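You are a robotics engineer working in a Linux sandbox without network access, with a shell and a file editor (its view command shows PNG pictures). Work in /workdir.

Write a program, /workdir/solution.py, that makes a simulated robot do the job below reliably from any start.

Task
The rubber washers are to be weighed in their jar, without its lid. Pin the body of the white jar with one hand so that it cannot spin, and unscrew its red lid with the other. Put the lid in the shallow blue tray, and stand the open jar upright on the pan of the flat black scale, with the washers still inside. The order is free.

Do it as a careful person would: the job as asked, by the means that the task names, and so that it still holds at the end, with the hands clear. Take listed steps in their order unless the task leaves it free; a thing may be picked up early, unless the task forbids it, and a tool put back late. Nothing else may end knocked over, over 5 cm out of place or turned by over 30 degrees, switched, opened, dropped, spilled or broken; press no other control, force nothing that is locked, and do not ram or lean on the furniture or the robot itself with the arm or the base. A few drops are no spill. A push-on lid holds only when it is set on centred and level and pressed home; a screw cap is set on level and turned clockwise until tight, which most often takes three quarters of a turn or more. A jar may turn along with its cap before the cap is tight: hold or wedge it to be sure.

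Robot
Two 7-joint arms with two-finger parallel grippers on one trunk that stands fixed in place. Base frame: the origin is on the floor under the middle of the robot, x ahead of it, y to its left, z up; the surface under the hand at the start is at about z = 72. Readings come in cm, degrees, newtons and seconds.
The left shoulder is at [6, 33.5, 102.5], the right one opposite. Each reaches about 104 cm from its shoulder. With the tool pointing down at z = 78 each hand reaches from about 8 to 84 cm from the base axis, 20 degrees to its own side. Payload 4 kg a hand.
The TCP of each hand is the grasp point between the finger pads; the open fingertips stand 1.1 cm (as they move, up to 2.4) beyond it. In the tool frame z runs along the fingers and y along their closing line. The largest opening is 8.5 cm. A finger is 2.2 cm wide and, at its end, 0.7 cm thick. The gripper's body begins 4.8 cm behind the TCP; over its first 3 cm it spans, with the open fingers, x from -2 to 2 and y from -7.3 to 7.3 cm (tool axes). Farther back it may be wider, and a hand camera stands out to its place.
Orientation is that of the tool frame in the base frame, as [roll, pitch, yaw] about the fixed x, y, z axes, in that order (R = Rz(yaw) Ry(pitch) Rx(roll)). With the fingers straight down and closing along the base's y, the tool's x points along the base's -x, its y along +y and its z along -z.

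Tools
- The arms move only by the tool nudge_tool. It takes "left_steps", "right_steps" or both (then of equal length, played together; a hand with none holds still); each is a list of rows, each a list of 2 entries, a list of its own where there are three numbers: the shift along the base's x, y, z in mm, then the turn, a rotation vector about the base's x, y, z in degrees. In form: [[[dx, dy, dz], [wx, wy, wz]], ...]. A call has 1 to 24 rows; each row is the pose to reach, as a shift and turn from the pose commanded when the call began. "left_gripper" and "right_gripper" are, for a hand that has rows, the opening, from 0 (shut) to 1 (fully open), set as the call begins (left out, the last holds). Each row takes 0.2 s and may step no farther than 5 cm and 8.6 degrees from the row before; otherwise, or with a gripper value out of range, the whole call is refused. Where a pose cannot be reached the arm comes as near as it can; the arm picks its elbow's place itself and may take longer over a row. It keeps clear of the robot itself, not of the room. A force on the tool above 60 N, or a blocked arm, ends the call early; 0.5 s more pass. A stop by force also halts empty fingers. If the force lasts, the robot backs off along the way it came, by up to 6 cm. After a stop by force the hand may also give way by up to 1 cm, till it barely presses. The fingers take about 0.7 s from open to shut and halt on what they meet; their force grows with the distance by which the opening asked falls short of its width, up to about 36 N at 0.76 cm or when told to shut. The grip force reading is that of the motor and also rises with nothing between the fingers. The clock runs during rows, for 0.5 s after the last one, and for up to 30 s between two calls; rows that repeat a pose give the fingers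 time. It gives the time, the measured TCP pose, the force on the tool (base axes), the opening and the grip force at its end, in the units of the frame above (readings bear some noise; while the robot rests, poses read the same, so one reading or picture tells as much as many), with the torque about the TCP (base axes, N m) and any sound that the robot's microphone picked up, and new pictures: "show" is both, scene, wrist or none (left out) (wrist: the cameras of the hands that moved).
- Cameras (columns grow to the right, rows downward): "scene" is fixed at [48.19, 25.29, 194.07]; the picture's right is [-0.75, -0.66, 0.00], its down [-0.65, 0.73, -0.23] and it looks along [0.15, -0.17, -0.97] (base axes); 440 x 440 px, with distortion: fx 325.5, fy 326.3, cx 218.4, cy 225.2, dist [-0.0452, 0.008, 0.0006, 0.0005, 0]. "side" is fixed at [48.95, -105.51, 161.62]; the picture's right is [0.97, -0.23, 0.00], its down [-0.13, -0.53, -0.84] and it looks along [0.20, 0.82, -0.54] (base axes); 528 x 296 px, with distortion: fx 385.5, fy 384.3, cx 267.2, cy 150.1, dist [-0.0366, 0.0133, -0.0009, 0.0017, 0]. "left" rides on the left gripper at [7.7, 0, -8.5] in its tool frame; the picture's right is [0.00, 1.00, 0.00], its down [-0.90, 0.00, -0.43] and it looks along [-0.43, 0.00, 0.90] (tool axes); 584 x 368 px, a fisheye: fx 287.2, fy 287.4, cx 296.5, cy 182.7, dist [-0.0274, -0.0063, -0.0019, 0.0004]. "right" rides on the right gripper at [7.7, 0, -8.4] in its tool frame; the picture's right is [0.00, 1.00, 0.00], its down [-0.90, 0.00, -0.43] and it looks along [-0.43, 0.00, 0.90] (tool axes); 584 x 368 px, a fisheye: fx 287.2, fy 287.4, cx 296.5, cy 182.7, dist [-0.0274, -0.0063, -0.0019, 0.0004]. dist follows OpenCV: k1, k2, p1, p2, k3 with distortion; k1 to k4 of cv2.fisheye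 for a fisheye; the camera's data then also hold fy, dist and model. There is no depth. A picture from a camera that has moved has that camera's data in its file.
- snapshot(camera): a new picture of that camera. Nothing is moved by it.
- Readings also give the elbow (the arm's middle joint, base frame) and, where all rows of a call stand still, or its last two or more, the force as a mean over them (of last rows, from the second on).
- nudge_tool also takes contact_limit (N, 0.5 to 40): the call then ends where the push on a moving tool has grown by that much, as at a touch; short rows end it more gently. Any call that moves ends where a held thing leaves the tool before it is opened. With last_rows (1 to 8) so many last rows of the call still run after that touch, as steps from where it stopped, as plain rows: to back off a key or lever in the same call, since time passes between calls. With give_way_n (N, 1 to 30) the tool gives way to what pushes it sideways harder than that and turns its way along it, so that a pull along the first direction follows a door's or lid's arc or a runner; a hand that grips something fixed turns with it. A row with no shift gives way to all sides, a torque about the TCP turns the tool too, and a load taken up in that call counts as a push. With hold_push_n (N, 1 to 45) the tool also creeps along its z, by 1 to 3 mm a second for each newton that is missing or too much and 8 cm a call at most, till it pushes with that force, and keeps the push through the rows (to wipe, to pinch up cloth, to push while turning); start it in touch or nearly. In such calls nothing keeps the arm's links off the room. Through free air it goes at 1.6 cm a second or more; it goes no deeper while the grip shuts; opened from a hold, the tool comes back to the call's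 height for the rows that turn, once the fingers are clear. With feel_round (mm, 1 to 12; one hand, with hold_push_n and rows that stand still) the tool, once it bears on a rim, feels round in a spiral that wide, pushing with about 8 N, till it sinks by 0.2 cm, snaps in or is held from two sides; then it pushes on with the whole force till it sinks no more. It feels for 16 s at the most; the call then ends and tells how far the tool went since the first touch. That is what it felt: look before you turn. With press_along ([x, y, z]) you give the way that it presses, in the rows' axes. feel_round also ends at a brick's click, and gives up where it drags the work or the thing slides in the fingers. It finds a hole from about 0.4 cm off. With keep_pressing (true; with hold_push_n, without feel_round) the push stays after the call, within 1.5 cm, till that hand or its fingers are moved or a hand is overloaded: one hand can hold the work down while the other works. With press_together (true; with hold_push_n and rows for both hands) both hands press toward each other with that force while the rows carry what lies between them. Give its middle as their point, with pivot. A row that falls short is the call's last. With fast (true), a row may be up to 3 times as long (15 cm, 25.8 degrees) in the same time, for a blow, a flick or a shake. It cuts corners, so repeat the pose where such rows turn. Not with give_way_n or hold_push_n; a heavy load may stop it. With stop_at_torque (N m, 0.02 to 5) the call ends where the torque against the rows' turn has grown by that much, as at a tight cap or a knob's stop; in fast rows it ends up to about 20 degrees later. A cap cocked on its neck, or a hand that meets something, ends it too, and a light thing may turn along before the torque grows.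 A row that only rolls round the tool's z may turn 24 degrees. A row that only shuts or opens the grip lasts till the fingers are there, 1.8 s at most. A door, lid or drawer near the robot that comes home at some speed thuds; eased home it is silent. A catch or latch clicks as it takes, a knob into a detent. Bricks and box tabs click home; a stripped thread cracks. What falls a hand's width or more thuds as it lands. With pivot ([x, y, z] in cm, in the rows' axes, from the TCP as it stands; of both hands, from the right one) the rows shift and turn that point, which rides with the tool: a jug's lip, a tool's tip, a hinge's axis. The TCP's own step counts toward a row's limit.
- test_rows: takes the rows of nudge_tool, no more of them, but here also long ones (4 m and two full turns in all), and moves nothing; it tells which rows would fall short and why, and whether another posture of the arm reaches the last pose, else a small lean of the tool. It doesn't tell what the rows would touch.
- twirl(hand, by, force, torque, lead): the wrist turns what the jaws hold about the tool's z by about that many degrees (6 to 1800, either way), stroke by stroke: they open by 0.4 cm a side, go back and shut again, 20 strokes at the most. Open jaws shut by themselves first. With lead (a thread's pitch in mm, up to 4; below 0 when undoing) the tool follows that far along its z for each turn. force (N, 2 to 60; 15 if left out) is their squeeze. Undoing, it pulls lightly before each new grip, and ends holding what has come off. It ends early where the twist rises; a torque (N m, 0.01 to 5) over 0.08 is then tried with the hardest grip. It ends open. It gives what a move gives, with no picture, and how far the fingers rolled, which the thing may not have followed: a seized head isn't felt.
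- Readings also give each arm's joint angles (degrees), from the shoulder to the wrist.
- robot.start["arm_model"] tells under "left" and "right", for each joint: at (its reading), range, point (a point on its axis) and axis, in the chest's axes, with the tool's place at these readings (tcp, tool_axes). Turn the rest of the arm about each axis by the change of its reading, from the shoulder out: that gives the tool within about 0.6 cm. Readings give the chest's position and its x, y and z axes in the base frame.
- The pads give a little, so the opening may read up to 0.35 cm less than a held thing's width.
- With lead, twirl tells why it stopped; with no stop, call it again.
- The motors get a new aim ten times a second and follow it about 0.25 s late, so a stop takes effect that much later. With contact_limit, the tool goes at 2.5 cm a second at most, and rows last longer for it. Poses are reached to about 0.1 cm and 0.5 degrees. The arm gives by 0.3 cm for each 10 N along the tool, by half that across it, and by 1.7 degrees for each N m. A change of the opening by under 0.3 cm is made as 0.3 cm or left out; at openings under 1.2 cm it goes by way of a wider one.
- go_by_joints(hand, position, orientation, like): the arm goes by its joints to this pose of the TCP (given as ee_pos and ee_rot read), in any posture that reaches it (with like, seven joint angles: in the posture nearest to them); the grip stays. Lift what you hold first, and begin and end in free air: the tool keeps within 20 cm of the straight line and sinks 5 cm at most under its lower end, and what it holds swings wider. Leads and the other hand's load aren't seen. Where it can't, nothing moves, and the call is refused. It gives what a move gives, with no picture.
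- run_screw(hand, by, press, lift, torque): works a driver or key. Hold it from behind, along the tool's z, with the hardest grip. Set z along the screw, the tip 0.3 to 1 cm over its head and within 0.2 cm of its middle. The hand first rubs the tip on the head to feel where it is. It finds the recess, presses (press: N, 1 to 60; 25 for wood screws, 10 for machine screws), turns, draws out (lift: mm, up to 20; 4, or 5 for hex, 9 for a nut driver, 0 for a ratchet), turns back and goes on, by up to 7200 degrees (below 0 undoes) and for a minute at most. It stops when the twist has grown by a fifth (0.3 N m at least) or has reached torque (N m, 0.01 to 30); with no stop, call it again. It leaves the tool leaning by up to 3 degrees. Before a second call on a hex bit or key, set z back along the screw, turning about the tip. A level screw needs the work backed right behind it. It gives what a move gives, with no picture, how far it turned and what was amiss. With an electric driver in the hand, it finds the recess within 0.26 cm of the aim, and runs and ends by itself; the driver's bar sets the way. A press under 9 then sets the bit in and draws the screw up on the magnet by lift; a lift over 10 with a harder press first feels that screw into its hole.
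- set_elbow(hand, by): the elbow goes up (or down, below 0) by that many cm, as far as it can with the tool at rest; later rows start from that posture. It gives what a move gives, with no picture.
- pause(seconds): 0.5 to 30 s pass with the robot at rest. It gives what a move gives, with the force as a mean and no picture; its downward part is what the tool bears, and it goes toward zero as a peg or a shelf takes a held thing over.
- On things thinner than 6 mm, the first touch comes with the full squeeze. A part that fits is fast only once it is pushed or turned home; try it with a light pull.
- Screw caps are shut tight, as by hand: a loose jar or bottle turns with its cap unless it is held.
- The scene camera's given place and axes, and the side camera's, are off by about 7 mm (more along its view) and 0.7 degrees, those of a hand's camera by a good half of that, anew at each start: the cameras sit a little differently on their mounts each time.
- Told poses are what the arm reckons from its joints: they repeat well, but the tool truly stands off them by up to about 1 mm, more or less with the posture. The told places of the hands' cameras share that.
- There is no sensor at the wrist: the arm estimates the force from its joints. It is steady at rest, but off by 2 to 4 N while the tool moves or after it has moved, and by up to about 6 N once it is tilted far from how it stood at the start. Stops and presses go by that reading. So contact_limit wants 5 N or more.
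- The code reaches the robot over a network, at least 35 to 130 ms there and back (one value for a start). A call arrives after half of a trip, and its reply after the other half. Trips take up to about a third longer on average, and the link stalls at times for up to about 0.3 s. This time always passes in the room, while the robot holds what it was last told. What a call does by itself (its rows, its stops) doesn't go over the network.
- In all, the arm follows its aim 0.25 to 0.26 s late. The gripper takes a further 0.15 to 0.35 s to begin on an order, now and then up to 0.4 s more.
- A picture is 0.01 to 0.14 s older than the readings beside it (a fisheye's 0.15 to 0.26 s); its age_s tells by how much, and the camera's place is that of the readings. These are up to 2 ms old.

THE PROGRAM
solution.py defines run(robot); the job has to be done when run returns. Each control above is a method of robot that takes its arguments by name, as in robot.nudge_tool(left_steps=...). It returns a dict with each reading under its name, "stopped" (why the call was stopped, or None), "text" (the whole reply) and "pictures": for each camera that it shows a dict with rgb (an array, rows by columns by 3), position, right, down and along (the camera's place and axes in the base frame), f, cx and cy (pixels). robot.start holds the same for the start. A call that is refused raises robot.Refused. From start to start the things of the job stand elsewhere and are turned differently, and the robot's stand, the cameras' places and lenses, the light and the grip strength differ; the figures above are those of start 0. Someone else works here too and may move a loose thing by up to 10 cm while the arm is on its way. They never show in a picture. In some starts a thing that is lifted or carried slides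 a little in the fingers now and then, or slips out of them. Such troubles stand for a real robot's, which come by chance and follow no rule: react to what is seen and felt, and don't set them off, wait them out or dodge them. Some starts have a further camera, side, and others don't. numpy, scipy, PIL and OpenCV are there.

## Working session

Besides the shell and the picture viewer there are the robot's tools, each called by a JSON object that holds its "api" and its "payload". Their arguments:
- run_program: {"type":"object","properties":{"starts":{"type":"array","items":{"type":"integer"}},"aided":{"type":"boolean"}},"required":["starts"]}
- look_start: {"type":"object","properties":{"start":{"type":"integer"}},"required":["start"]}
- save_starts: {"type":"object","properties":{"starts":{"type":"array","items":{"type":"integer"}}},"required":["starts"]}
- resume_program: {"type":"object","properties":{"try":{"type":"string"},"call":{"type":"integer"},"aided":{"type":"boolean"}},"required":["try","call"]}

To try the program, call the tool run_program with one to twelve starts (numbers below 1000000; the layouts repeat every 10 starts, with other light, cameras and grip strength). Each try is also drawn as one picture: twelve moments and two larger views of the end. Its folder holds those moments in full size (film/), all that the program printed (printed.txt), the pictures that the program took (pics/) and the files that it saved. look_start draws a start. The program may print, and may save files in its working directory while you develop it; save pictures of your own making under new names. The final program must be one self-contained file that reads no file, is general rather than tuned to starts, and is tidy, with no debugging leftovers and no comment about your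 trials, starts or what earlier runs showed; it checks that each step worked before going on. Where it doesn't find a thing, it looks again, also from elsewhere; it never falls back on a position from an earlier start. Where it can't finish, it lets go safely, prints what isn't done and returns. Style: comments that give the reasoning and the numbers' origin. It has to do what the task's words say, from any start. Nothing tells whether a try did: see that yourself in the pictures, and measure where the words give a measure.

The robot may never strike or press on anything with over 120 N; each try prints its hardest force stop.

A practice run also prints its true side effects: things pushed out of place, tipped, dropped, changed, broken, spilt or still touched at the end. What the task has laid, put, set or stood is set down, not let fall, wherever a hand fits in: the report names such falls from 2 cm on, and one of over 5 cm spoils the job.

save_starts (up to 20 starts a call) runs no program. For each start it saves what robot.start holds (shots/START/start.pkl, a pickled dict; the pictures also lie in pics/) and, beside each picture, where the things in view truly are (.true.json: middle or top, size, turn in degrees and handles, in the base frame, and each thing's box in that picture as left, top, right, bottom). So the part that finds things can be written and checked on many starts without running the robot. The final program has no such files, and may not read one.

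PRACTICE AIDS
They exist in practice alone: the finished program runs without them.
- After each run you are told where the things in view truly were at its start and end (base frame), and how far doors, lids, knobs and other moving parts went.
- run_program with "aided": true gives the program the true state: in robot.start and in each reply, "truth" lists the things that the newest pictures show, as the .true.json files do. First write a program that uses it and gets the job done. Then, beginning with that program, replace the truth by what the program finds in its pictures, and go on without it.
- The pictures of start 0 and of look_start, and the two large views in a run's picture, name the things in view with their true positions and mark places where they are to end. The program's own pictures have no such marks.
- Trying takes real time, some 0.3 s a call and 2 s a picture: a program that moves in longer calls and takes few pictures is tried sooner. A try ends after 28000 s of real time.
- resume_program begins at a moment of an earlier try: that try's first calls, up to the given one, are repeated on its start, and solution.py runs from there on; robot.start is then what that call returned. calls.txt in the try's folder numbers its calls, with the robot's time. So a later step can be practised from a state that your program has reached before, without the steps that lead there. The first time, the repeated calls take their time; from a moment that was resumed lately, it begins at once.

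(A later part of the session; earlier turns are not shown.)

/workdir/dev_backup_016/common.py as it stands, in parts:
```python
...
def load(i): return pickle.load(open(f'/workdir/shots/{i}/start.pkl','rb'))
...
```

```bash
cd /workdir/dev; sed -n 1,330p p4_job.py
```

```text
# ---------------------------------------------------------------- the job

# The right hand takes the jar from the side, as nearly level as its body allows above the table. Its pads
# lie on the straight wall, 2.4 cm under the lid, and its TCP stays a little short of the jar's axis so that
# the jar clears the gripper's body. Pointing 60 degrees to the left, it leaves the far side to the left hand.
PIN_LEAN, PIN_HEIGHT, PIN_SHORT, PIN_YAW = -68.0, 4.3, 0.4, 60.0
# Stations on the way to that grip (back, up): over all loose things, with the fingers beside the jar, there.
STATIONS = ((9, 12), (5.5, 4), (0, 0))
# The right hand's camera then stands 6 cm over the lid's near edge. The left hand stays clear of it if it
# leans away and turns no farther than this to either side.
LID_LEAN, HALF_STROKE = 25.0, 35.0
# For carrying, the fingertips reach this much deeper, past the lid's lower edge, so that it can slide a little.
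CARRY_DEPTH = 0.65
# How high the jar is carried over the pan: enough for an error of 1 cm in the pan's height.
HOVER = 2.0
# Places (x, y, yaw) within easy reach from which the hand cameras together see the whole bench.
LOOKOUTS = {'left': ((48, 28, 20), (52, 36, 50), (50, 14, -40)),
            'right': ((48, -22, 25), (52, -30, -15), (45, -25, 55))}
# Corners of the hand in the tool frame, from its given sizes: fingers, body, camera, forearm.
HAND = np.array([[x, side * y, z] for side in (-1, 0, 1) for x, y, z in (
    (-1.1, 5, 1.2), (1.1, 5, 1.2), (-1.1, 6, -2),
    (-2, 7.3, -5), (-2, 7.3, -8), (2, 7.3, -5), (-6.2, 3, -8), (-6.2, 3, -12),
    (10.4, 4, -8), (10.4, 4, -12),
    (-5, 5, -17), (-5, 5, -24), (-5, 5, -31))])


class Unfinished(Exception):
    """A step that could not be done."""


def pan_of(scale):
    return scale[:3] + PAN_AT * heading(scale[3])


def grip_place(top, height, yaw):
    """The TCP's place for the side grip on a jar of this height, with its top there."""
    return top + (PIN_HEIGHT - height) * UP - PIN_SHORT * heading(yaw)


def stand_off(station, yaw):
    """From the side grip to a station."""
    back, up = station
    return up * UP - back * heading(yaw)


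class Job:
    def __init__(self, robot):
        self.robot, self.table = robot, TABLE_Z
        readings = dict(robot.start)
        self.left, self.right = Arm(robot, 'left', readings), Arm(robot, 'right', readings)
        self.fixed = [name for name in ('scene', 'side') if name in robot.start['pictures']]
        self.jar = self.scale = self.tray = None    # the jar's top; the scale's top and the tray's rim with their yaws
        self.bench, self.rough = Plan(*BENCH, TABLE_Z + 0.5, 0.4), None    # where loose things lie on the bench
        self.floor, self.room, self.tray_views = None, None, []            # the room on the tray's floor
        self.lid_laid = self.jar_stood = False

    # ---- looking

    def new_views(self, arm, fixed):
        """Views from where the hand is, then from its lookouts; between them, the fixed cameras' if they serve."""
        yield arm.look()
        for x, y, yaw in LOOKOUTS[arm.side]:
            for name in self.fixed if fixed else ():
                yield View(self.robot.snapshot(camera=name)['pictures'][name])
            arm.travel(np.array([x, y, self.table + 36]), yaw, -35, self.table + 28)
            yield arm.look()

    def search(self, name, find, arm, views=(), fixed=True):
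        """What find finds in the first view that shows it: the given ones, then new ones."""
        for view in chain(views, self.new_views(arm, fixed)):
            found = find(view)
            if found is not None:
                return found
        raise Unfinished(name + ' is not to be seen')

    def survey(self):
        """Find the jar, the scale and the tray, and map what else lies on the bench."""
        pictures = self.robot.start['pictures']
        by_hand = [arm.placed(pictures[arm.side]) for arm in (self.right, self.left)]
        views = by_hand + [View(pictures[name]) for name in self.fixed]
        self.jar = self.search('the jar', lambda v: self.find_jar(v, opened=False, near=False), self.right, views)
        self.scale = self.search('the scale', lambda v: find_scale(v, self.table), self.right, views[::-1])
        self.survey_tray(views[::-1])
        # The jar and its shadow are left out of the map, as the jar will be moved.
        self.rough = clutter(by_hand + self.tray_views, self.bench) * (flat(self.bench.points - self.jar) > 8.5)

    def view_tray(self, tray, turn=0):
        """Take the left hand to where its camera has the whole tray in view, from 45 cm."""
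        left = self.left
        yaw = bearing(tray[:3] - left.shoulder) + turn
        left.travel(left.aim(tray[:3], yaw, -25, 45), yaw, -25, self.table + 20)
        return left.look()

    def survey_tray(self, views=()):
        """Measure the tray and map its bare floor, from more sides if one view shows too little of it."""
        def find(view):
            return find_tray(view, self.table)

        tray, self.tray_views = self.search('the tray', find, self.left, views), []
        for turn in (0, 45, -35, 0):
            view = self.view_tray(tray, turn)
            seen = find(view)
            if seen is None:
                tray = self.search('the tray', find, self.left)
                continue
            self.tray_views = [view] + (self.tray_views if flat(seen - tray) < 1.5 else [])
            self.tray = tray = seen
            self.floor, self.room = tray_room(self.tray_views, tray)
            note('room', self.room.max())
            if self.room.max() > LID_R + 2.5:  # Room for the lid and the open fingers.
                return
        if not self.tray_views or self.room.max() < LID_R + 0.5:
            raise Unfinished('no room for the lid is seen in the tray')

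    def find_jar(self, view, opened, near):
        """The jar's top. An open jar may stand on the table, on the pan or on the stool."""
        if opened:
            return find_rim(view, [self.table + JAR_H + z for z in (0, SCALE_TOP, SCALE_TOP - SCALE_H)], near)
        return find_lid(view, [self.table + LID_TOP], near)

    def seek_jar(self, opened):
        """Find the jar anew. The open jar's thin rim is too fine for the fixed cameras."""
        self.jar = self.search('the jar', lambda v: self.find_jar(v, opened, v.fisheye), self.right, fixed=not opened)

    # ---- judging stances; the costs are in cm, or weighted to count as so many cm

    def heights(self, points):
        """How high things may stand above the table at these places."""
        taken = np.where(in_tray(self.tray, points) > -1, self.room[self.floor.cells(points)] < 1,
                         self.rough[self.bench.cells(points)] > 0.11)  # Tile joints and stains stay under this.
        return np.where(flat(points - pan_of(self.scale)) < STOOL_R, SCALE_TOP, THING_H * taken)

    def awkward(self, arm, position, axes):
        """How far the hand would dip into the table or come within 1 cm of things, and strain the arm."""
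        corners = position[..., None, :] + HAND @ axes.T
        height = self.heights(corners)
        too_low = np.clip(self.table + height + (height > 0) - corners[..., 2], 0, 3)
        return too_low.sum(-1) + 5 * arm.strain(position, axes)

    def awkward_grip(self, grips, yaw):
        """The same for the side grip, with the way there."""
        return sum(self.awkward(self.right, grips + stand_off(s, yaw), stance(yaw, PIN_LEAN)) for s in STATIONS)

    def work_place(self):
        """The place for the jar's top, near where it is, with bare table under it and room for both hands."""
        tops = Plan(self.jar[:2] - 30, self.jar[:2] + 30, self.jar[2], 1.0).points
        foot = np.concatenate([circle(0, UP, radius, count)[0] for radius, count in ((1.5, 6), (3, 12), (4.5, 18))])
        rough = self.rough[self.bench.cells(tops[..., None, :] + foot)].max(-1)
        way = [self.jar + share * (tops - self.jar) for share in (0.33, 0.67, 1)]
        cost = (flat(tops - self.jar)
                + 300 * np.maximum(rough - 0.025, 0)  # Bare table shows about this much grain.
                + self.awkward_grip(grip_place(tops, LID_TOP, PIN_YAW), PIN_YAW)
                + sum(self.awkward(self.left, tops, stance(PIN_YAW + turn, LID_LEAN))
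                      for turn in (-HALF_STROKE, HALF_STROKE))
                + sum(5 * np.maximum(in_tray(self.tray, p) + LID_R + 3, 0) for p in way))  # 3 cm off the tray.
        return tops[peak(-cost)]

    def lid_yaw(self, top, axis=UP, failed=()):
        """The left hand's best yaw at a lid: clear of things and of the right hand, and unlike those that failed."""
        def cost(yaw):
            to_right_hand = flat(top + 15 * heading(yaw) - self.right.position)
            return (self.awkward(self.left, top, stance(yaw, LID_LEAN, tilt_of(axis))) + 3 * max(22 - to_right_hand, 0)
                    + 0.02 * abs(yaw - PIN_YAW) + 5 * sum(abs(wrap(yaw - other)) < 30 for other in failed))

        return self.left.way_round(min(np.arange(-90.0, 131, 10), key=cost))

    # ---- the right hand: gripping and pinning the jar

    def close_in(self, opened, yaw):
        """Bring the open jaws round the jar, aiming anew at each station; False if the jar isn't where it was."""
        right, height = self.right, JAR_H if opened else LID_TOP
        for station, leeway in zip(STATIONS, (3, 1, 0.5)):
            position = grip_place(self.jar, height, yaw) + stand_off(station, yaw)
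            if station == STATIONS[0]:
                far = flat(position - right.position) > 12
                arrived = right.travel(position, yaw, PIN_LEAN, position[2] + 6 * far)
                right.raise_elbow()
            elif station == STATIONS[1]:
                arrived = right.fly(position, step=2)
            else:
                arrived = right.fly(position, step=0.5, contact_limit=8)
            seen = self.find_jar(right.look(), opened, near=True)
            if not arrived or seen is None or np.linalg.norm(seen - self.jar) > leeway:
                return False
            if station != STATIONS[-1]:
                self.jar = seen
        return True

    def leave_jar(self):
        """Open the right hand and draw it back by way of the stations, or straight up if the arm is cramped."""
        right = self.right
        right.grip(1)
        start, offsets = right.position, np.array([stand_off(s, right.yaw) for s in STATIONS])
        if right.strain(start + offsets[0], right.axes) > 2:
            offsets *= UP
        right.go(start + offsets[1], step=0.7)
        right.fly(start + offsets[0])

    def grip_jar(self, opened):
        """Grip the jar's body: the shut jar as it is to be pinned, the open one straight from the shoulder."""
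        right, height = self.right, JAR_H if opened else LID_TOP
        for _ in range(6):
            best = bearing(self.jar - right.shoulder) if opened else PIN_YAW
            yaw = min(np.arange(-40.0, 101, 5),
                      key=lambda y: 0.2 * abs(y - best) + self.awkward_grip(grip_place(self.jar, height, y), y))
            note('grip yaw', yaw)
            if self.close_in(opened, yaw):
                right.grip(0)
                if right.holds():
                    return
            self.leave_jar()
            self.seek_jar(opened)
        raise Unfinished('the jar could not be gripped')

    def pin_jar(self):
        """Grip the shut jar, carry it low to the work place, and hold it upright on the table there."""
        right = self.right
        self.grip_jar(opened=False)
        self.table = self.jar[2] - LID_TOP
        for _ in range(10):
            place = self.work_place()
            note('work place', place)
            carried = flat(place - self.jar) > 2.5 or abs(wrap(right.yaw - PIN_YAW)) > 1
            if carried:
                start = right.position
                over = np.r_[grip_place(place, LID_TOP, PIN_YAW)[:2], start[2] + 1.2]
                if right.go(start + 1.2 * UP, step=0.5) and right.go(over, right.way_round(PIN_YAW), step=1.5):
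                    right.lower(start[2] - 1.2)
            top, axis, fits = fit_lid(right.look(), right.pose()[0] - grip_place(0, LID_TOP, right.yaw))
            note('pinned', top, axis, fits)
            if right.holds() and fits > 0.55:
                self.jar, upright = top, flat(axis) < 0.05
                if top[2] > self.table + LID_TOP + 0.25 + LID_R * flat(axis) or not (upright or carried):
                    self.rough[flat(self.bench.points - top) < LID_R] += 0.05  # It stands on something unseen.
                    continue
                if upright and np.linalg.norm(grip_place(top, LID_TOP, PIN_YAW) - right.pose()[0]) < 0.4:
                    return
            note('regrip')
            self.leave_jar()  # It has slid or tipped in the fingers; let go on the table, it rights itself.
            self.seek_jar(opened=False)
            self.grip_jar(opened=False)
        raise Unfinished('the jar could not be pinned')

    def rim_in_hand(self, view):
        """From the right TCP to the middle of the open jar's rim; None if the hand holds no open jar."""
        right = self.right
        usual = right.position - grip_place(0, JAR_H, right.yaw)
        top, fits = max((fit_rim(view, usual - slid * UP, tilt_spread=0.1) for slid in (0, 1.2, 2.4)),
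                        key=lambda fit: fit[1])
        note('in hand', top - usual, fits)
        return top - right.position if fits > 0.7 and right.holds() else None

    # ---- the left hand: the lid

    def grip_lid(self, top, axis, yaw, depth, misses):
        """Grip the lid along its axis, with the TCP this far under its top, and give the top as last seen.

        None if that fails; the hand is then open and over the lid.
        """
        left, over = self.left, top + 2.2 * axis  # From there the fingertips clear the lid by 0.7 cm.
        left.fly(over, yaw, LID_LEAN, tilt_of(axis))
        seen, _, fits = fit_lid(left.look(), top, axis)
        note('grip lid', seen, fits, depth)
        if fits < 0.55 or flat(seen - top) > 1.5:
            return None
        # After a miss the aim moves to either side, by the jaws' clearance.
        goal = seen - depth * axis + (0, 0.25, -0.25)[misses % 3] * left.axes[:, 1]
        left.go(goal, step=0.4, contact_limit=8)
        if (left.pose()[0] - goal) @ axis < 0.7:  # A finger that lands on the lid stops twice as far short.
            left.grip(0)
            if left.holds():
                return seen
            left.grip(1)
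        left.go(over, step=1)
        return None

    def lid_gives(self, lift, **options):
        """Lift the lid and tell whether it came freely: a thread that still holds draws the right hand up too."""
        left, right = self.left, self.right
        level = right.pose()[0][2]
        arrived = left.go(left.position + lift * UP, step=0.3, **options)
        left.rest()
        note('pull', right.pose()[0][2] - level)
        # By the arms' stated give, the right hand would follow by a third of the lift, 0.2 cm or more.
        return arrived and left.holds() and right.pose()[0][2] < level + 0.08

    def unscrew(self):
        """Turn the lid anticlockwise, stroke by stroke, till it is loose; then grip it deeper and lift it aside."""
        left, top, axis, loose, misses = self.left, None, UP, False, 0
        middle = left.way_round(PIN_YAW)
        for _ in range(20):
            if top is None:
                left.travel(self.jar + 6 * heading(PIN_YAW) + 12 * UP, middle, LID_LEAN, self.table + 20)
                view = left.look()
                top = find_lid(view, [self.jar[2]], near=True)
                if top is not None and top[2] > self.jar[2] - 2:
                    top, axis = lid_pose(view, top)
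                elif self.rim_in_hand(self.right.look()) is not None:
                    return  # The jar is open, and the lid has slipped from the fingers: it is fetched later.
                else:
                    top, axis = self.jar, UP
            yaw, depth = (middle, CARRY_DEPTH / (1 + misses)) if loose else (middle - HALF_STROKE, 0.0)
            top = self.grip_lid(top, axis, yaw, depth, misses)
            if top is None:
                misses += 1
                continue
            if not loose:  # The hand rises with the thread, whose pitch is about 0.35 cm.
                left.go(left.position + 0.35 * 2 * HALF_STROKE / 360 * axis, middle + HALF_STROKE)
            gripped = left.position
            gave = self.lid_gives(0.6)  # Against the thread, the arms' give keeps this pull to 13 N.
            if loose:
                if gave and self.lid_gives(2.4, contact_limit=8):
                    left.go(left.position + 11 * heading(PIN_YAW), step=1.5)
                    if left.holds():
                        return
                # A lid that has slipped out is still loose; one that has held on gets another stroke.
                gave, misses, top = not left.holds(), misses + 1, None
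            loose = gave
            if left.holds():
                left.go(gripped, step=0.3, contact_limit=12)
            left.grip(1)
            left.go(left.position + 2.6 * axis, step=1)
        raise Unfinished('the lid does not come off')

    def lay_lid(self):
        """Set the lid down where the tray has most room, and see that it lies there. It may slip out on the way."""
        left = self.left
        for attempt in range(4):
```

```bash
cd /workdir/dev; sed -n 330,505p p4_job.py; cat p9_debug.py; cat rep.py grips.py
```

```text
        for attempt in range(4):
            spot = self.floor.points[peak(cv2.GaussianBlur(self.room, (0, 0), 3))]
            top = np.r_[spot[:2], self.table + TRAY_FLOOR + LID_H]
            carry = self.table + THING_H + 1.5 + LID_H  # Low, in case it slips: 1.5 cm over the fittings.
            note('lid place', top)
            left.rise(carry, step=1)
            if left.holds():
                left.fly(np.r_[top[:2], carry], self.lid_yaw(top), LID_LEAN, LEVEL, step=2)
            view = left.look()
            if not left.holds():
                return
            # The tray may have been moved: beneath the lid, all must be blue floor or the lid's own red.
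            beneath = Plan(top[:2] - 5, top[:2] + 5, top[2] - LID_H, 0.25)
            rgb, seen = beneath.lay(view)
            rgb = rgb[seen & (flat(beneath.points - top) < LID_R + 0.5)]
            note('landing', is_blue(rgb).mean(), is_red(rgb).mean())
            bare = (is_blue(rgb) | is_red(rgb)).mean() > 0.9 or attempt > 1  # In the end, touch decides.
            if bare and flat(left.position - top) < 1:
                left.go(top + 0.8 * UP, step=0.5, contact_limit=6)
                if left.lower(top[2] - 0.8) and left.position[2] < top[2] + 1.5:
                    left.grip(1)
                    left.go(left.position + 7 * UP, step=1)
                    laid = find_lid(left.look(), [top[2]], near=True)
                    self.lid_laid = (laid is not None and in_tray(self.tray, laid) > LID_R - 0.5
                                     and laid[2] < top[2] + 0.8)
                    return
            if not left.holds():
                return
            self.survey_tray()
        raise Unfinished('the lid finds no rest in the tray')

    def fetch_lid(self, failed):
        """Try to pick up a lid that has fallen or lies badly; the yaw is added to failed, for a further try."""
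        left = self.left
        levels = [self.table + LID_H + z for z in (0, THING_H / 2, THING_H)]
        top = self.search('the lid', lambda v: find_lid(v, levels, near=True), left)
        left.travel(top + 12 * UP, self.lid_yaw(top, UP, failed), LID_LEAN, self.table + 22)
        view = left.look()
        top = find_lid(view, [top[2]] + levels, near=True)
        if top is not None:
            top, axis = lid_pose(view, top)
            yaw = self.lid_yaw(top, axis, failed)
            note('fallen', top, axis, yaw)
            left.fly(top + 9 * axis, yaw, LID_LEAN, tilt_of(axis))
            # The fingertips stay 0.15 cm off the ground that the lid lies on.
            if self.grip_lid(top, axis, yaw, -0.1, len(failed)) is None:
                failed.append(yaw)

    def lid_left_tray(self):
        """Whether the left camera now shows the lid outside the tray."""
        view = self.left.look()
        tray, top = find_tray(view, self.table), find_lid(view, [self.table + TRAY_FLOOR + LID_H], near=True)
        return tray is not None and top is not None and in_tray(tray, top) < 0

    # ---- the right hand: the jar onto the scale

    def beside_scale(self):
        """Places for the TCP, the easiest first, with the yaw, from which the scale shows beside the held jar.

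        At 27 cm from the pan the jar is clear of the stool, and seen aslant the pan's gloss doesn't glare.
        """
        pan = pan_of(self.scale)
        yaw = self.right.way_round(bearing(pan - self.right.shoulder))
        places = [pan + (PIN_HEIGHT + HOVER) * UP - 27 * heading(yaw - aside) for aside in (42, 52, 62, 32)]
        return sorted(places, key=lambda p: self.right.strain(p, stance(yaw, PIN_LEAN))), yaw

    def carry_to_scale(self):
        """Carry the jar beside the scale, measure the scale anew from there, and give the last view."""
        right = self.right
        places, yaw = self.beside_scale()
        for place in places:
            # Away from the stool the jar stays low, just over the fittings, in case it slips; then it rises.
            by_stool = flat(self.scale[:3] - right.position) < STOOL_R + 7
            z = max(place[2] if by_stool else self.table + PIN_HEIGHT + THING_H, right.position[2])
            for point, turned in ((np.r_[right.position[:2], z], None), (np.r_[place[:2], z], yaw), (place, yaw)):
                if right.holds() and np.linalg.norm(point - right.position) > 0.2:
                    right.fly(point, turned, step=1.5)
            view = right.look()
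            seen = find_scale(view, self.table)
            if seen is not None:
                self.scale = seen
            if seen is not None or not right.holds():
                return view
        self.scale = self.search('the scale', lambda v: find_scale(v, self.table), self.left)
        return view

    def stand_jar(self):
        """Stand the open jar on the pan's middle. The aim goes by its rim, as it may slide in the fingers."""
        right = self.right
        for _ in range(6):
            if not right.holds() or self.rim_in_hand(right.look()) is None:
                self.put_jar_down()
                self.seek_jar(opened=True)
                self.grip_jar(opened=True)
            rim = self.rim_in_hand(self.carry_to_scale())
            if rim is None:
                continue
            pan = pan_of(self.scale)
            hover = pan + (JAR_H + HOVER) * UP - rim
            if hover[2] > right.position[2] + 0.4:
                right.rise(hover[2], step=1)
            if not right.fly(hover, right.way_round(bearing(pan - right.shoulder)), step=1.5):
                continue
            rim = self.rim_in_hand(right.look())
            if rim is None:
                continue
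            goal = pan + JAR_H * UP - rim
            right.go(goal + 0.8 * UP, step=0.5, contact_limit=6)
            if right.lower(goal[2] - 1.0):
                note('contact', right.position[2] - goal[2])
                self.leave_jar()
                self.jar_stood = self.jar_on_pan()
                if self.jar_stood:
                    return
        raise Unfinished('the jar does not stand on the scale')

    def jar_on_pan(self):
        """Whether the jar, seen from beside the scale, stands upright with its whole foot on the pan."""
        places, yaw = self.beside_scale()
        self.right.fly(places[0] + 8 * UP, yaw)
        view = self.right.look()
        seen = find_scale(view, self.table)
        if seen is not None:
            self.scale = seen
        pan = pan_of(self.scale)
        top = find_rim(view, [pan[2] + JAR_H], near=True)
        note('on pan', seen is not None, top is not None and top - pan)
        return top is not None and flat(top - pan) < 2.5 and abs(top[2] - JAR_H - pan[2]) < 0.8

    def put_jar_down(self):
        """Let go of the jar, if it is held, only after lowering it onto whatever is beneath."""
        if self.right.holds():
            self.right.lower(self.table + PIN_HEIGHT - 1.2)
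        self.leave_jar()

    # ---- the whole

    def do(self):
        self.survey()
        self.pin_jar()
        self.unscrew()
        failed_yaws = []
        for _ in range(8):  # A lid that has slipped is fetched once the jar and the right hand are out of the way.
            if self.left.holds():
                self.lay_lid()
            self.left.grip(1)
            self.view_tray(self.tray)
            self.jar_stood = self.jar_stood and self.jar_on_pan()
            if not self.jar_stood:
                self.stand_jar()
            self.lid_laid = self.lid_laid and not self.lid_left_tray()
            if self.lid_laid:
                return
            self.fetch_lid(failed_yaws)
        raise Unfinished('the lid could not be picked up again')

    def let_go(self):
        """Set down whatever is still held, and take the hands clear."""
        left = self.left
        if left.holds():
            left.lower(self.table + LID_H - 0.8)
        left.grip(1)
        left.rise(self.table + 28)
        if not self.right.is_open():
            self.put_jar_down()


def run(robot):
    job = Job(robot)
    try:
        job.do()
        print('The lid lies in the tray, and the open jar stands on the scale.')
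    except (Unfinished, robot.Refused) as trouble:
        steps = (('the lid in the tray', job.lid_laid), ('the open jar on the scale', job.jar_stood))
        print('Stopped: %s. Not done: %s.' % (trouble, ' and '.join(step for step, done in steps if not done)))
        job.let_go()


import pickle, sys, traceback
_run = run
LOG = []
TRACE = open('trace.txt', 'w')
def say(*a): print(*a, file=TRACE, flush=True)
def fmt(x):
    if isinstance(x, (np.ndarray, list, tuple)): return str(np.round(np.array(x, float), 2).tolist())
    if isinstance(x, (float, np.floating)): return f'{x:.2f}'
    return str(x)
def note(*a):
    say('  #', *map(fmt, a)); LOG.append(('note', a, None))
class Spy:
    def __init__(s, r): s._r = r; s.start = r.start; s.Refused = r.Refused; s.seen = {}; s.n = 0; LOG.append(('start', {}, r.start)); s.tr(r.start)
    def tr(s, r):
        for t in r.get('truth') or []:
            if t['name'] in ('washer jar', 'washer jar lid', 'stock tray', 'kitchen scale pan', 'brass tap', 'wooden footstool', 'white cement pack'):
                v = (t.get('centre', t.get('top')), t.get('yaw'), t.get('tilt'))
                o = s.seen.get(t['name'])
                if o is None or np.abs(np.subtract(o[0], v[0])).max() > 0.15 or abs(o[1] or 0) - abs(v[1] or 0) > 1.5 or abs((o[1] or 0) - (v[1] or 0)) > 1.5 or o[2] != v[2]:
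                    say('      TRUE', t['name'], *v); s.seen[t['name']] = v
    def __getattr__(s, name):
        def call(**kw):
            if s.n > 900: raise SystemError('too many calls')
            r = getattr(s._r, name)(**kw); s.n += 1; LOG.append((name, kw, r))
            if name in ('nudge_tool', 'go_by_joints', 'set_elbow'):
                for h in ('left', 'right'):
                    if h + '_steps' in kw or kw.get('hand') == h:
                        say(s.n, r['time_s'], h[0], len(kw.get(h + '_steps', [])), r[h + '_ee_pos'], r[h + '_ee_rot'], 'F', r[h + '_wrist_force'], 'w', r[h + '_grip_width'], round(r[h + '_grip_force']), 'q', [round(q) for q in r[h + '_joint angles']], ('STOP ' + ('touch' if 'as much as was asked;' in r['stopped'] else r['stopped'][:250])) if r['stopped'] else '')
            if name != 'snapshot':
                extra = [k + ': ' + str(r[k])[:250] for k in r if not k.startswith(('left_', 'right_', 'chest', 'stopped', 'text', 'time_s', 'truth', 'pictures')) and 'joints allow' not in k]
                if extra: say('    EXTRA', extra)
            s.tr(r); return r
        return call
def run(robot):
    try: _run(Spy(robot))
    except Exception:
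        say('CRASH', traceback.format_exc()); print('CRASH', traceback.format_exc()[-300:])
    finally:
        pickle.dump(LOG, open('log.pkl', 'wb'))
import sys,glob,re
for f in sorted(glob.glob(f'/workdir/runs/{sys.argv[1]}_*/trace.txt'),key=lambda f:int(re.search(r'start(\d+)',f)[1])):
    T=open(f).read().splitlines()
    c=lambda k:sum(k in l for l in T)
    n=max(int(l.split()[0]) for l in T if l[0].isdigit())
    print(f.split('/')[-2],n,' '.join(f'{k.strip("# ")}={c(k)}' for k,usual in(('# regrip',0),('# resync',0),('# work place',1),('# grip yaw',1),('# grip lid',5),('# room',1),('# landing',1),('# contact',1),('# fallen',0),('EXTRA',1),('CRASH',0)) if c(k)!=usual),[l[11:] for l in T if '# on pan' in l],open(f.replace('trace','printed')).read().strip()[:200].replace('The lid lies in the tray, and the open jar stands on the scale.','OK'))
    for l in T:
        if 'STOP' in l and 'STOP touch' not in l: print('    ',l[:30],l[l.find('STOP'):][:120])
import glob,pickle,sys
tot=0
for f in sorted(glob.glob('/workdir/runs/%s*/log.pkl'%sys.argv[1])):
    try: L=pickle.load(open(f,'rb'))
    except Exception: continue
    R=[e for e in L if len(e)==3 and e[2] and 'left_grip_width' in e[2]]
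    for i,(n,k,r) in enumerate(R):
        for h in('left','right'):
            w,F=r[h+'_grip_width'],r[h+'_grip_force']
            if 7<w<8.3:
                tot+=1
                if F<25: print(f.split('/')[3],i,n,h,w,F,str(r.get('stopped'))[:60],'next',R[min(i+1,len(R)-1)][2][h+'_grip_width'],R[min(i+1,len(R)-1)][2][h+'_grip_force'],[x for x in k if 'grip' in x])
print(tot)
```

```bash
cd /workdir/dev; cat p1_geom.py; ls /workdir /workdir/runs | tail -50
```

```text
"""Unscrew the jar's lid, lay it in the tray, and stand the open jar on the scale.

The right hand grips the jar's body from the side, sets it down where both arms have room, and pins it
there. The left hand undoes the lid from above in short strokes and lays it on a bare part of the tray's
floor. Then the right hand carries the jar, upright all the way, to the scale's pan.

The cameras give no depth, so each thing is found by its colour and shape and then measured by fitting
its outline, whose size is known, to the picture's edges. The fixed cameras are 1 to 2 cm off at the
table and only give a first guess: whatever is gripped or set down is aimed by a hand camera, and its
last centimetre is felt. Units are cm, degrees and newtons, in the base frame.
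"""
from itertools import chain

import cv2
import numpy as np
from scipy.ndimage import map_coordinates
from scipy.optimize import least_squares
from scipy.spatial.transform import Rotation

UP = np.array([0.0, 0.0, 1.0])
LEVEL = np.zeros(3)

# The table's given height (measured again at the jar), and the part of it that the arms can reach.
TABLE_Z = 72.0
BENCH = (20.0, -70.0), (110.0, 80.0)

# The things' sizes, measured beforehand. Where they stand is always taken from pictures.
JAR_H, RIM_R = 8.0, 3.59                       # the open jar; its rim is narrower than its 8 cm body
LID_R, LID_H, LID_BEVEL = 4.0, 1.6, 0.05
LID_TOP = 8.3                                  # height of the shut jar
TRAY_HALF, TRAY_RIM, TRAY_FLOOR = (18.0, 13.5), 3.5, 0.3
SCALE_HALF, SCALE_H = (11.0, 8.5), 1.8
DISPLAY_AT, DISPLAY_HALF = 8.5, (1.35, 3.15)   # the display lies this far from the scale's middle,
PAN_AT = -1.8                                  # and the pan's middle this far the other way
SCALE_TOP, STOOL_R = 11.8, 19.0                # the scale stands on a stool: the pan's height, the stool's radius
THING_H = 4.5                                  # the tallest of the loose fittings


# ---------------------------------------------------------------- geometry and cameras

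def heading(deg):
    """The level unit vector at this angle from the base's x."""
    return np.array([np.cos(np.radians(deg)), np.sin(np.radians(deg)), 0.0])


def bearing(v):
    """The angle of a vector from the base's x, seen from above."""
    return float(np.degrees(np.arctan2(v[1], v[0])))


def flat(v):
    """The length of vectors seen from above."""
    return np.linalg.norm(np.asarray(v)[..., :2], axis=-1)


def unit(v):
    return v / np.linalg.norm(v, axis=-1, keepdims=True)


def wrap(deg):
    return (deg + 180.0) % 360.0 - 180.0


def spin(rotvec):
    return Rotation.from_rotvec(rotvec, degrees=True).as_matrix()


def turn_between(before, after):
    return Rotation.from_matrix(after @ before.T).as_rotvec(degrees=True)


def tilt_of(axis):
    """The rotation vector that tips the vertical onto axis."""
    return np.degrees(np.arctan2(flat(axis), axis[2])) * heading(bearing(axis) + 90)


class View:
    """A picture with its lens and its camera's place; axes holds right, down, along as columns."""

    def __init__(self, picture, position=None, axes=None):
        self.rgb = np.asarray(picture['rgb'], np.float32)
        self.focal = np.array([picture['f'], picture.get('fy', picture['f'])], float)
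        self.centre = np.array([picture['cx'], picture['cy']], float)
        self.fisheye = picture.get('model') == 'fisheye'
        self.dist = np.asarray(picture.get('dist', np.zeros(5)), float)
        told = np.stack([picture[k] for k in ('right', 'down', 'along')], 1)
        self.axes = Rotation.from_matrix(told).as_matrix() if axes is None else axes
        self.position = np.asarray(picture['position'] if position is None else position, float)

    def pixels(self, local):
        """Pixel places of points in the camera's own axes, by OpenCV's lens models; far off if behind it."""
        x, y, z = np.moveaxis(local, -1, 0)
        k = self.dist
        if self.fisheye:
            r = np.maximum(np.hypot(x, y), 1e-9)
            angle = np.arctan2(r, z)
            a2 = angle ** 2
            s = angle * (1 + a2 * (k[0] + a2 * (k[1] + a2 * (k[2] + a2 * k[3])))) / r
            u, v = x * s, y * s
        else:
            a, b = x / np.maximum(z, 1e-3), y / np.maximum(z, 1e-3)
            r2 = a * a + b * b
            s = 1 + r2 * (k[0] + r2 * (k[1] + r2 * k[4]))
            u = a * s + 2 * k[2] * a * b + k[3] * (r2 + 2 * a * a)
            v = b * s + k[2] * (r2 + 2 * b * b) + 2 * k[3] * a * b
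        uv = np.stack([u, v], -1) * self.focal + self.centre
        return np.where((z > 0.2 * np.hypot(x, y))[..., None], uv, -1e3)

    def project(self, points):
        return self.pixels((np.asarray(points, float) - self.position) @ self.axes)

    def sees(self, uv):
        height, width = self.rgb.shape[:2]
        return ((uv >= 2) & (uv <= [width - 3, height - 3])).all(-1)

    def pixels_per_cm(self, point):
        return self.focal[0] / np.linalg.norm(self.position - point[:3])


def sample(image, uv):
    """The values of a one-channel image at pixel places (..., 2), interpolated."""
    return map_coordinates(image, [uv[..., 1], uv[..., 0]], order=1, mode='nearest')


def find_edges(signal, uv, normals, reach, line=False):
    """Along each normal, the steepest rise of signal (with line: its crest) within reach pixels.

    Gives its offset, as the middle of the peak's upper half, and its strength; 0 at the end of the reach.
    """
    steps = np.arange(-reach - 0.5, reach + 0.51, 0.25)
    profile = sample(signal, uv[:, None] + steps[None, :, None] * normals[:, None])
    strength = profile[:, 2:-2] if line else profile[:, 4:] - profile[:, :-4]
    steps = steps[2:-2]
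    best, most = strength.argmax(1), strength.max(1)
    weight = np.maximum(strength - 0.5 * most[:, None], 0) * (np.abs(steps - steps[best][:, None]) <= 1.5)
    offset = (weight * steps).sum(1) / np.maximum(weight.sum(1), 1e-9)
    return offset, np.where((best > 0) & (best < len(steps) - 1), most, 0.0)


def outline_normals(project, points, along, out):
    """Pixel places of an outline's points, and its outward normals in the picture."""
    uv = project(points)
    tangent = project(points + 0.01 * along) - uv + 1e-12
    normals = unit(np.stack([tangent[:, 1], -tangent[:, 0]], 1))
    return uv, normals * np.sign(((project(points + 0.01 * out) - uv) * normals).sum(1))[:, None]


def pad_outline():
    """Points on the open fingers' outline in the tool frame, with the directions along it and outward."""
    # From, to, outward, count. The edges follow from the finger's given size (2.2 wide, 0.7 thick,
    # 8.5 apart, 1.1 beyond the TCP); their last millimetre was measured in hand-camera pictures.
    edges = [((1.1, 4.365, 0.85), (1.1, 4.8, 0.88), (0, 0, 1), 8),
             ((1.1, 4.9, 0.7), (1.1, 4.945, 0.35), (0, 1, 0), 5),
             ((0.7, 4.275, 1.15), (-0.8, 4.275, 1.15), (0, -1, 0), 10),
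             ((-1.1, 4.305, 0.6), (-1.1, 4.305, -2.05), (0, -1, 0), 14)]
    points = np.concatenate([np.linspace(a, b, n) for a, b, _, n in edges])
    along = np.concatenate([np.tile(unit(np.subtract(b, a)), (n, 1)) for a, b, _, n in edges])
    out = np.concatenate([np.tile(o, (n, 1)) for _, _, o, n in edges])
    return [np.concatenate([p, p * [1, -1, 1]]) for p in (points, along, out)]


def calibrate_mount(views, position, axes):
    """The hand camera's true place and axes in the tool frame, and the share of the outline that fits.

    The told place is off by about 0.4 cm, but the open jaws clear the jar by only 0.25 cm a side. The
    black fingers are in every picture at a known place, so their outline shows where the camera sits.
    """
    signals = [np.log(cv2.GaussianBlur(v.rgb.max(2), (0, 0), 0.6) + 25) for v in views]
    points, along, out = pad_outline()

    def project(x, p):
        return views[0].pixels((p - position - x[:3]) @ (axes @ spin(x[3:])))

    # First the shift alone, on a coarse grid that spans over four times the stated error, then a fine one.
    _, normals = outline_normals(lambda p: project(np.zeros(6), p), points, along, out)
    shift = np.zeros(3)
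    for span, count, gap in ((1.8, 37, 2.0), (0.12, 9, 1.0)):
        steps = np.linspace(-span, span, count)
        shifts = shift + np.stack(np.meshgrid(steps, steps, steps), -1).reshape(-1, 3)
        uv = views[0].pixels((points - position - shifts[:, None]) @ axes)
        rise = sum(np.clip(sample(s, uv + gap * normals) - sample(s, uv - gap * normals), -0.1, 0.3)
                   for s in signals)
        shift = shifts[rise.sum(1).argmax()]

    # Then shift and turn together, each held near the told value by about its stated error.
    x = np.r_[shift, 0, 0, 0]
    for reach in (2.5, 2.0):
        uv, normals = outline_normals(lambda p: project(x, p), points, along, out)
        offset, strength = np.moveaxis([find_edges(s, uv, normals, reach) for s in signals], 1, 0)
        weight = np.clip(strength / 0.15, 0, 1) / np.sqrt(len(views))

        def misses(y):
            return ((project(y, points) - uv) * normals).sum(1) - offset

        x = least_squares(lambda y: np.r_[(misses(y) * weight).ravel(), y[:3] / 0.4, y[3:] / 0.3], x,
                          loss='soft_l1', f_scale=0.5).x
    fits = ((np.abs(misses(x)) < 0.8) & (strength > 0.05)).any(0).mean()
    return position + x[:3], axes @ spin(x[3:]), fits
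010_start7
010_start8
010_start9
011_start0
011_start7
011_start9
012_start0
012_start9
013_start0
013_start10
013_start11
013_start12
013_start13
013_start14
013_start15
013_start16
013_start17
013_start18
013_start19
013_start9
014_start12
014_start14
014_start15
014_start18
014_start19
014_start9
015_start19
015_start9
016_start20
016_start21
016_start22
016_start23
016_start24
016_start25
017_start21
017_start22
017_start24
017_start25
017_start26
017_start27
018_start40
018_start41
018_start42
018_start43
018_start44
018_start45
018_start46
018_start47
018_start48
018_start49
```

```bash
cd /workdir/dev; cat > q1.py <<'EOF'
import glob,pickle,sys,re
import numpy as np
for f in sorted(glob.glob('/workdir/runs/01[3468]*/log.pkl')):
    try: L=pickle.load(open(f,'rb'))
    except Exception: continue
    R=[e for e in L if len(e)==3 and e[2] and 'right_joint angles' in e[2]]
    out=[]
    for i,(n,k,r) in enumerate(R):
        if n=='set_elbow':
            p=R[i-1][2]
            out.append(f"{[round(x) for x in p['right_ee_pos']]} e{p['right_elbow'][2]:.0f} {[round(q) for q in p['right_joint angles']]} -> e{r['right_elbow'][2]:.0f} {[round(q) for q in r['right_joint angles']]}")
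    ez=min(r['right_elbow'][2] for n,k,r in R); q7=max(abs(r['right_joint angles'][6]) for n,k,r in R)
    print(f.split('/')[3],'min elbow',ez,'max q7',q7); [print('    ',o) for o in out]
EOF
python3 q1.py; python3 - <<'EOF'
import pickle
s=pickle.load(open('/workdir/shots/0/start.pkl','rb'))
print(s['arm_model']['right'])
EOF
```

```text
013_start0 min elbow 110.1 max q7 144.0
     [65, -8, 88] e110 [-39, 80, -72, 106, -25, -5, 109] -> e123 [-28, 62, -44, 107, 76, -26, -7]
013_start10 min elbow 109.79 max q7 142.9
     [64, -8, 88] e110 [-39, 81, -72, 107, -24, -6, 108] -> e125 [-24, 59, -38, 108, 74, -32, -8]
013_start11 min elbow 108.89 max q7 143.8
     [54, -4, 88] e109 [-36, 82, -74, 125, -12, -27, 95] -> e131 [2, 48, -8, 126, 54, -59, -1]
013_start12 min elbow 110.5 max q7 175.0
     [60, -14, 88] e113 [-48, 76, -67, 110, -34, 8, 121] -> e129 [-20, 51, -15, 111, -93, 53, 161]
013_start13 min elbow 108.9 max q7 175.9
     [65, -13, 88] e112 [-44, 78, -68, 100, -14, 13, 100] -> e128 [-16, 54, -12, 101, -91, 54, 152]
013_start14 min elbow 88.0 max q7 153.6
     [58, -8, 88] e104 [-42, 89, -81, 122, -29, -28, 116] -> e130 [-11, 50, -20, 123, 54, -50, 2]
     [41, -15, 89] e100 [-67, 94, -83, 142, -56, -23, 152] -> e120 [-57, 66, -54, 142, 61, -23, 33]
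     [41, -17, 89] e104 [-70, 88, -79, 142, -53, -16, 148] -> e120 [-62, 67, -56, 142, 65, -20, 30]
     [41, -17, 88] e102 [-69, 92, -81, 142, -57, -20, 154] -> e118 [-62, 69, -57, 142, 60, -18, 36]
013_start15 min elbow 109.39 max q7 141.9
     [59, -8, 88] e109 [-43, 81, -73, 116, -18, -12, 104] -> e129 [-14, 51, -20, 117, 68, -48, -7]
013_start16 min elbow 111.41 max q7 141.2
     [59, -8, 88] e111 [-42, 79, -70, 116, -1, -12, 84] -> e130 [-8, 49, -11, 118, 67, -54, -10]
013_start17 min elbow 107.99 max q7 149.0
     [59, -3, 88] e108 [-35, 83, -75, 116, -19, -20, 103] -> e129 [-6, 51, -19, 117, 57, -48, -3]
013_start18 min elbow 109.8 max q7 142.4
     [59, -8, 88] e110 [-42, 81, -72, 116, -14, -12, 99] -> e129 [-14, 51, -19, 117, 67, -49, -7]
013_start19 min elbow 108.59 max q7 148.8
     [59, -8, 88] e109 [-43, 82, -75, 116, -25, -13, 110] -> e128 [-18, 52, -25, 117, 67, -44, -5]
013_start9 min elbow 111.69 max q7 143.8
     [59, -8, 88] e112 [-40, 78, -70, 122, -1, -23, 82] -> e130 [-6, 48, -11, 123, 56, -56, -3]
014_start12 min elbow 110.2 max q7 142.0
     [59, -13, 88] e110 [-50, 80, -72, 116, -23, -4, 111] -> e124 [-37, 60, -44, 116, 79, -29, -3]
014_start14 min elbow 108.0 max q7 146.6
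     [59, -8, 88] e108 [-42, 83, -75, 117, -25, -14, 111] -> e128 [-20, 54, -30, 117, 65, -41, -1]
014_start15 min elbow 109.3 max q7 141.9
     [59, -8, 88] e109 [-42, 81, -73, 117, -19, -12, 104] -> e129 [-14, 51, -19, 117, 67, -49, -7]
014_start18 min elbow 109.11 max q7 142.4
     [59, -8, 88] e109 [-42, 82, -73, 117, -16, -13, 102] -> e129 [-14, 51, -19, 118, 66, -49, -6]
014_start19 min elbow 108.4 max q7 148.8
     [59, -8, 88] e108 [-43, 83, -75, 116, -24, -13, 110] -> e128 [-18, 52, -25, 117, 67, -44, -4]
014_start9 min elbow 112.09 max q7 143.8
     [59, -8, 88] e112 [-40, 78, -69, 122, 0, -23, 81] -> e131 [-6, 48, -11, 123, 55, -56, -3]
     [54, -12, 90] e113 [-16, 77, -70, 145, -18, -96, 62] -> e116 [-15, 72, -65, 145, -18, -94, 56]
016_start20 min elbow 110.29 max q7 142.8
     [64, -8, 88] e110 [-39, 80, -71, 107, -21, -5, 105] -> e125 [-23, 58, -36, 107, 74, -33, -10]
016_start21 min elbow 108.29 max q7 175.1
     [54, -3, 88] e108 [-36, 83, -74, 126, -12, -28, 95] -> e131 [6, 47, -3, 127, 54, -62, -4]
016_start22 min elbow 111.2 max q7 139.3
     [59, -13, 88] e111 [-49, 79, -70, 116, 2, -4, 84] -> e129 [-23, 51, -22, 117, 76, -48, -10]
016_start23 min elbow 99.3 max q7 175.4
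     [63, -13, 88] e111 [-46, 79, -70, 109, -16, 1, 102] -> e128 [-23, 53, -24, 110, -99, 45, 164]
016_start24 min elbow 118.7 max q7 140.9
016_start25 min elbow 108.69 max q7 144.1
     [60, -8, 88] e109 [-42, 82, -74, 116, -21, -12, 107] -> e129 [-15, 51, -21, 117, 67, -47, -6]
018_start40 min elbow 110.8 max q7 142.6
     [64, -8, 88] e111 [-39, 80, -71, 107, -13, -5, 96] -> e127 [-19, 55, -29, 108, 74, -39, -13]
018_start41 min elbow 101.72 max q7 144.6
     [54, -3, 88] e102 [-38, 92, -83, 125, -29, -32, 118] -> e130 [-8, 50, -22, 126, 52, -51, 6]
018_start42 min elbow 110.91 max q7 140.1
     [59, -13, 88] e111 [-49, 79, -71, 116, 0, -5, 87] -> e129 [-24, 52, -23, 117, 76, -47, -9]
018_start43 min elbow 89.09 max q7 176.0
     [64, -13, 88] e111 [-45, 79, -70, 106, -4, 2, 90] -> e128 [-22, 54, -22, 107, -98, 45, 161]
018_start44 min elbow 108.7 max q7 144.7
     [59, -8, 88] e109 [-42, 82, -74, 116, -22, -13, 108] -> e129 [-16, 52, -23, 117, 66, -46, -5]
018_start45 min elbow 109.3 max q7 143.2
     [59, -8, 88] e109 [-42, 82, -73, 116, -17, -12, 102] -> e130 [-12, 50, -17, 117, 67, -50, -8]
018_start46 min elbow 109.19 max q7 145.0
     [60, -8, 88] e109 [-42, 82, -73, 115, -21, -11, 106] -> e128 [-18, 53, -26, 115, 68, -43, -6]
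018_start47 min elbow 110.4 max q7 142.3
     [59, -3, 88] e110 [-34, 80, -72, 116, -9, -19, 91] -> e130 [-3, 50, -14, 117, 58, -51, -6]
018_start48 min elbow 110.9 max q7 141.7
     [59, -8, 88] e111 [-42, 79, -71, 117, -2, -12, 86] -> e130 [-12, 50, -16, 118, 67, -52, -8]
018_start49 min elbow 101.98 max q7 145.2
     [59, -8, 88] e102 [-42, 92, -83, 122, -34, -29, 123] -> e129 [-17, 52, -27, 122, 52, -46, 6]
{'at': [-8.82, 17.44, -44.98, 82.99, 12.26, 84.58, 143.99], 'range': [[-175.0, 175.0], [-126.0, 126.0], [-175.0, 175.0], [2.0, 145.0], [-175.0, 175.0], [-117.0, 117.0], [-175.0, 175.0]], 'point': [[6.0, -33.0, -12.84], [5.92, -33.53, 0.0], [12.05, -35.13, 20.07], [17.93, -35.58, 40.28], [34.36, -22.88, 38.45], [42.88, -16.67, 37.46], [42.88, -16.64, 20.71]], 'axis': [[0.0, 0.0, 1.0], [0.1533, 0.9882, 0.0], [-0.2962, 0.0459, -0.954], [-0.5579, 0.8024, 0.2118], [-0.8056, -0.585, 0.094], [-0.5875, 0.8092, 0.0005], [0.0, -0.0006, 1.0]], 'slides': [False, False, False, False, False, False, False], 'tcp': [42.88, -16.63, 6.51], 'tool_axes': [[-1.0, 0.0005, 0.0], [0.0005, 1.0, 0.0006], [0.0, 0.0006, -1.0]]}
```

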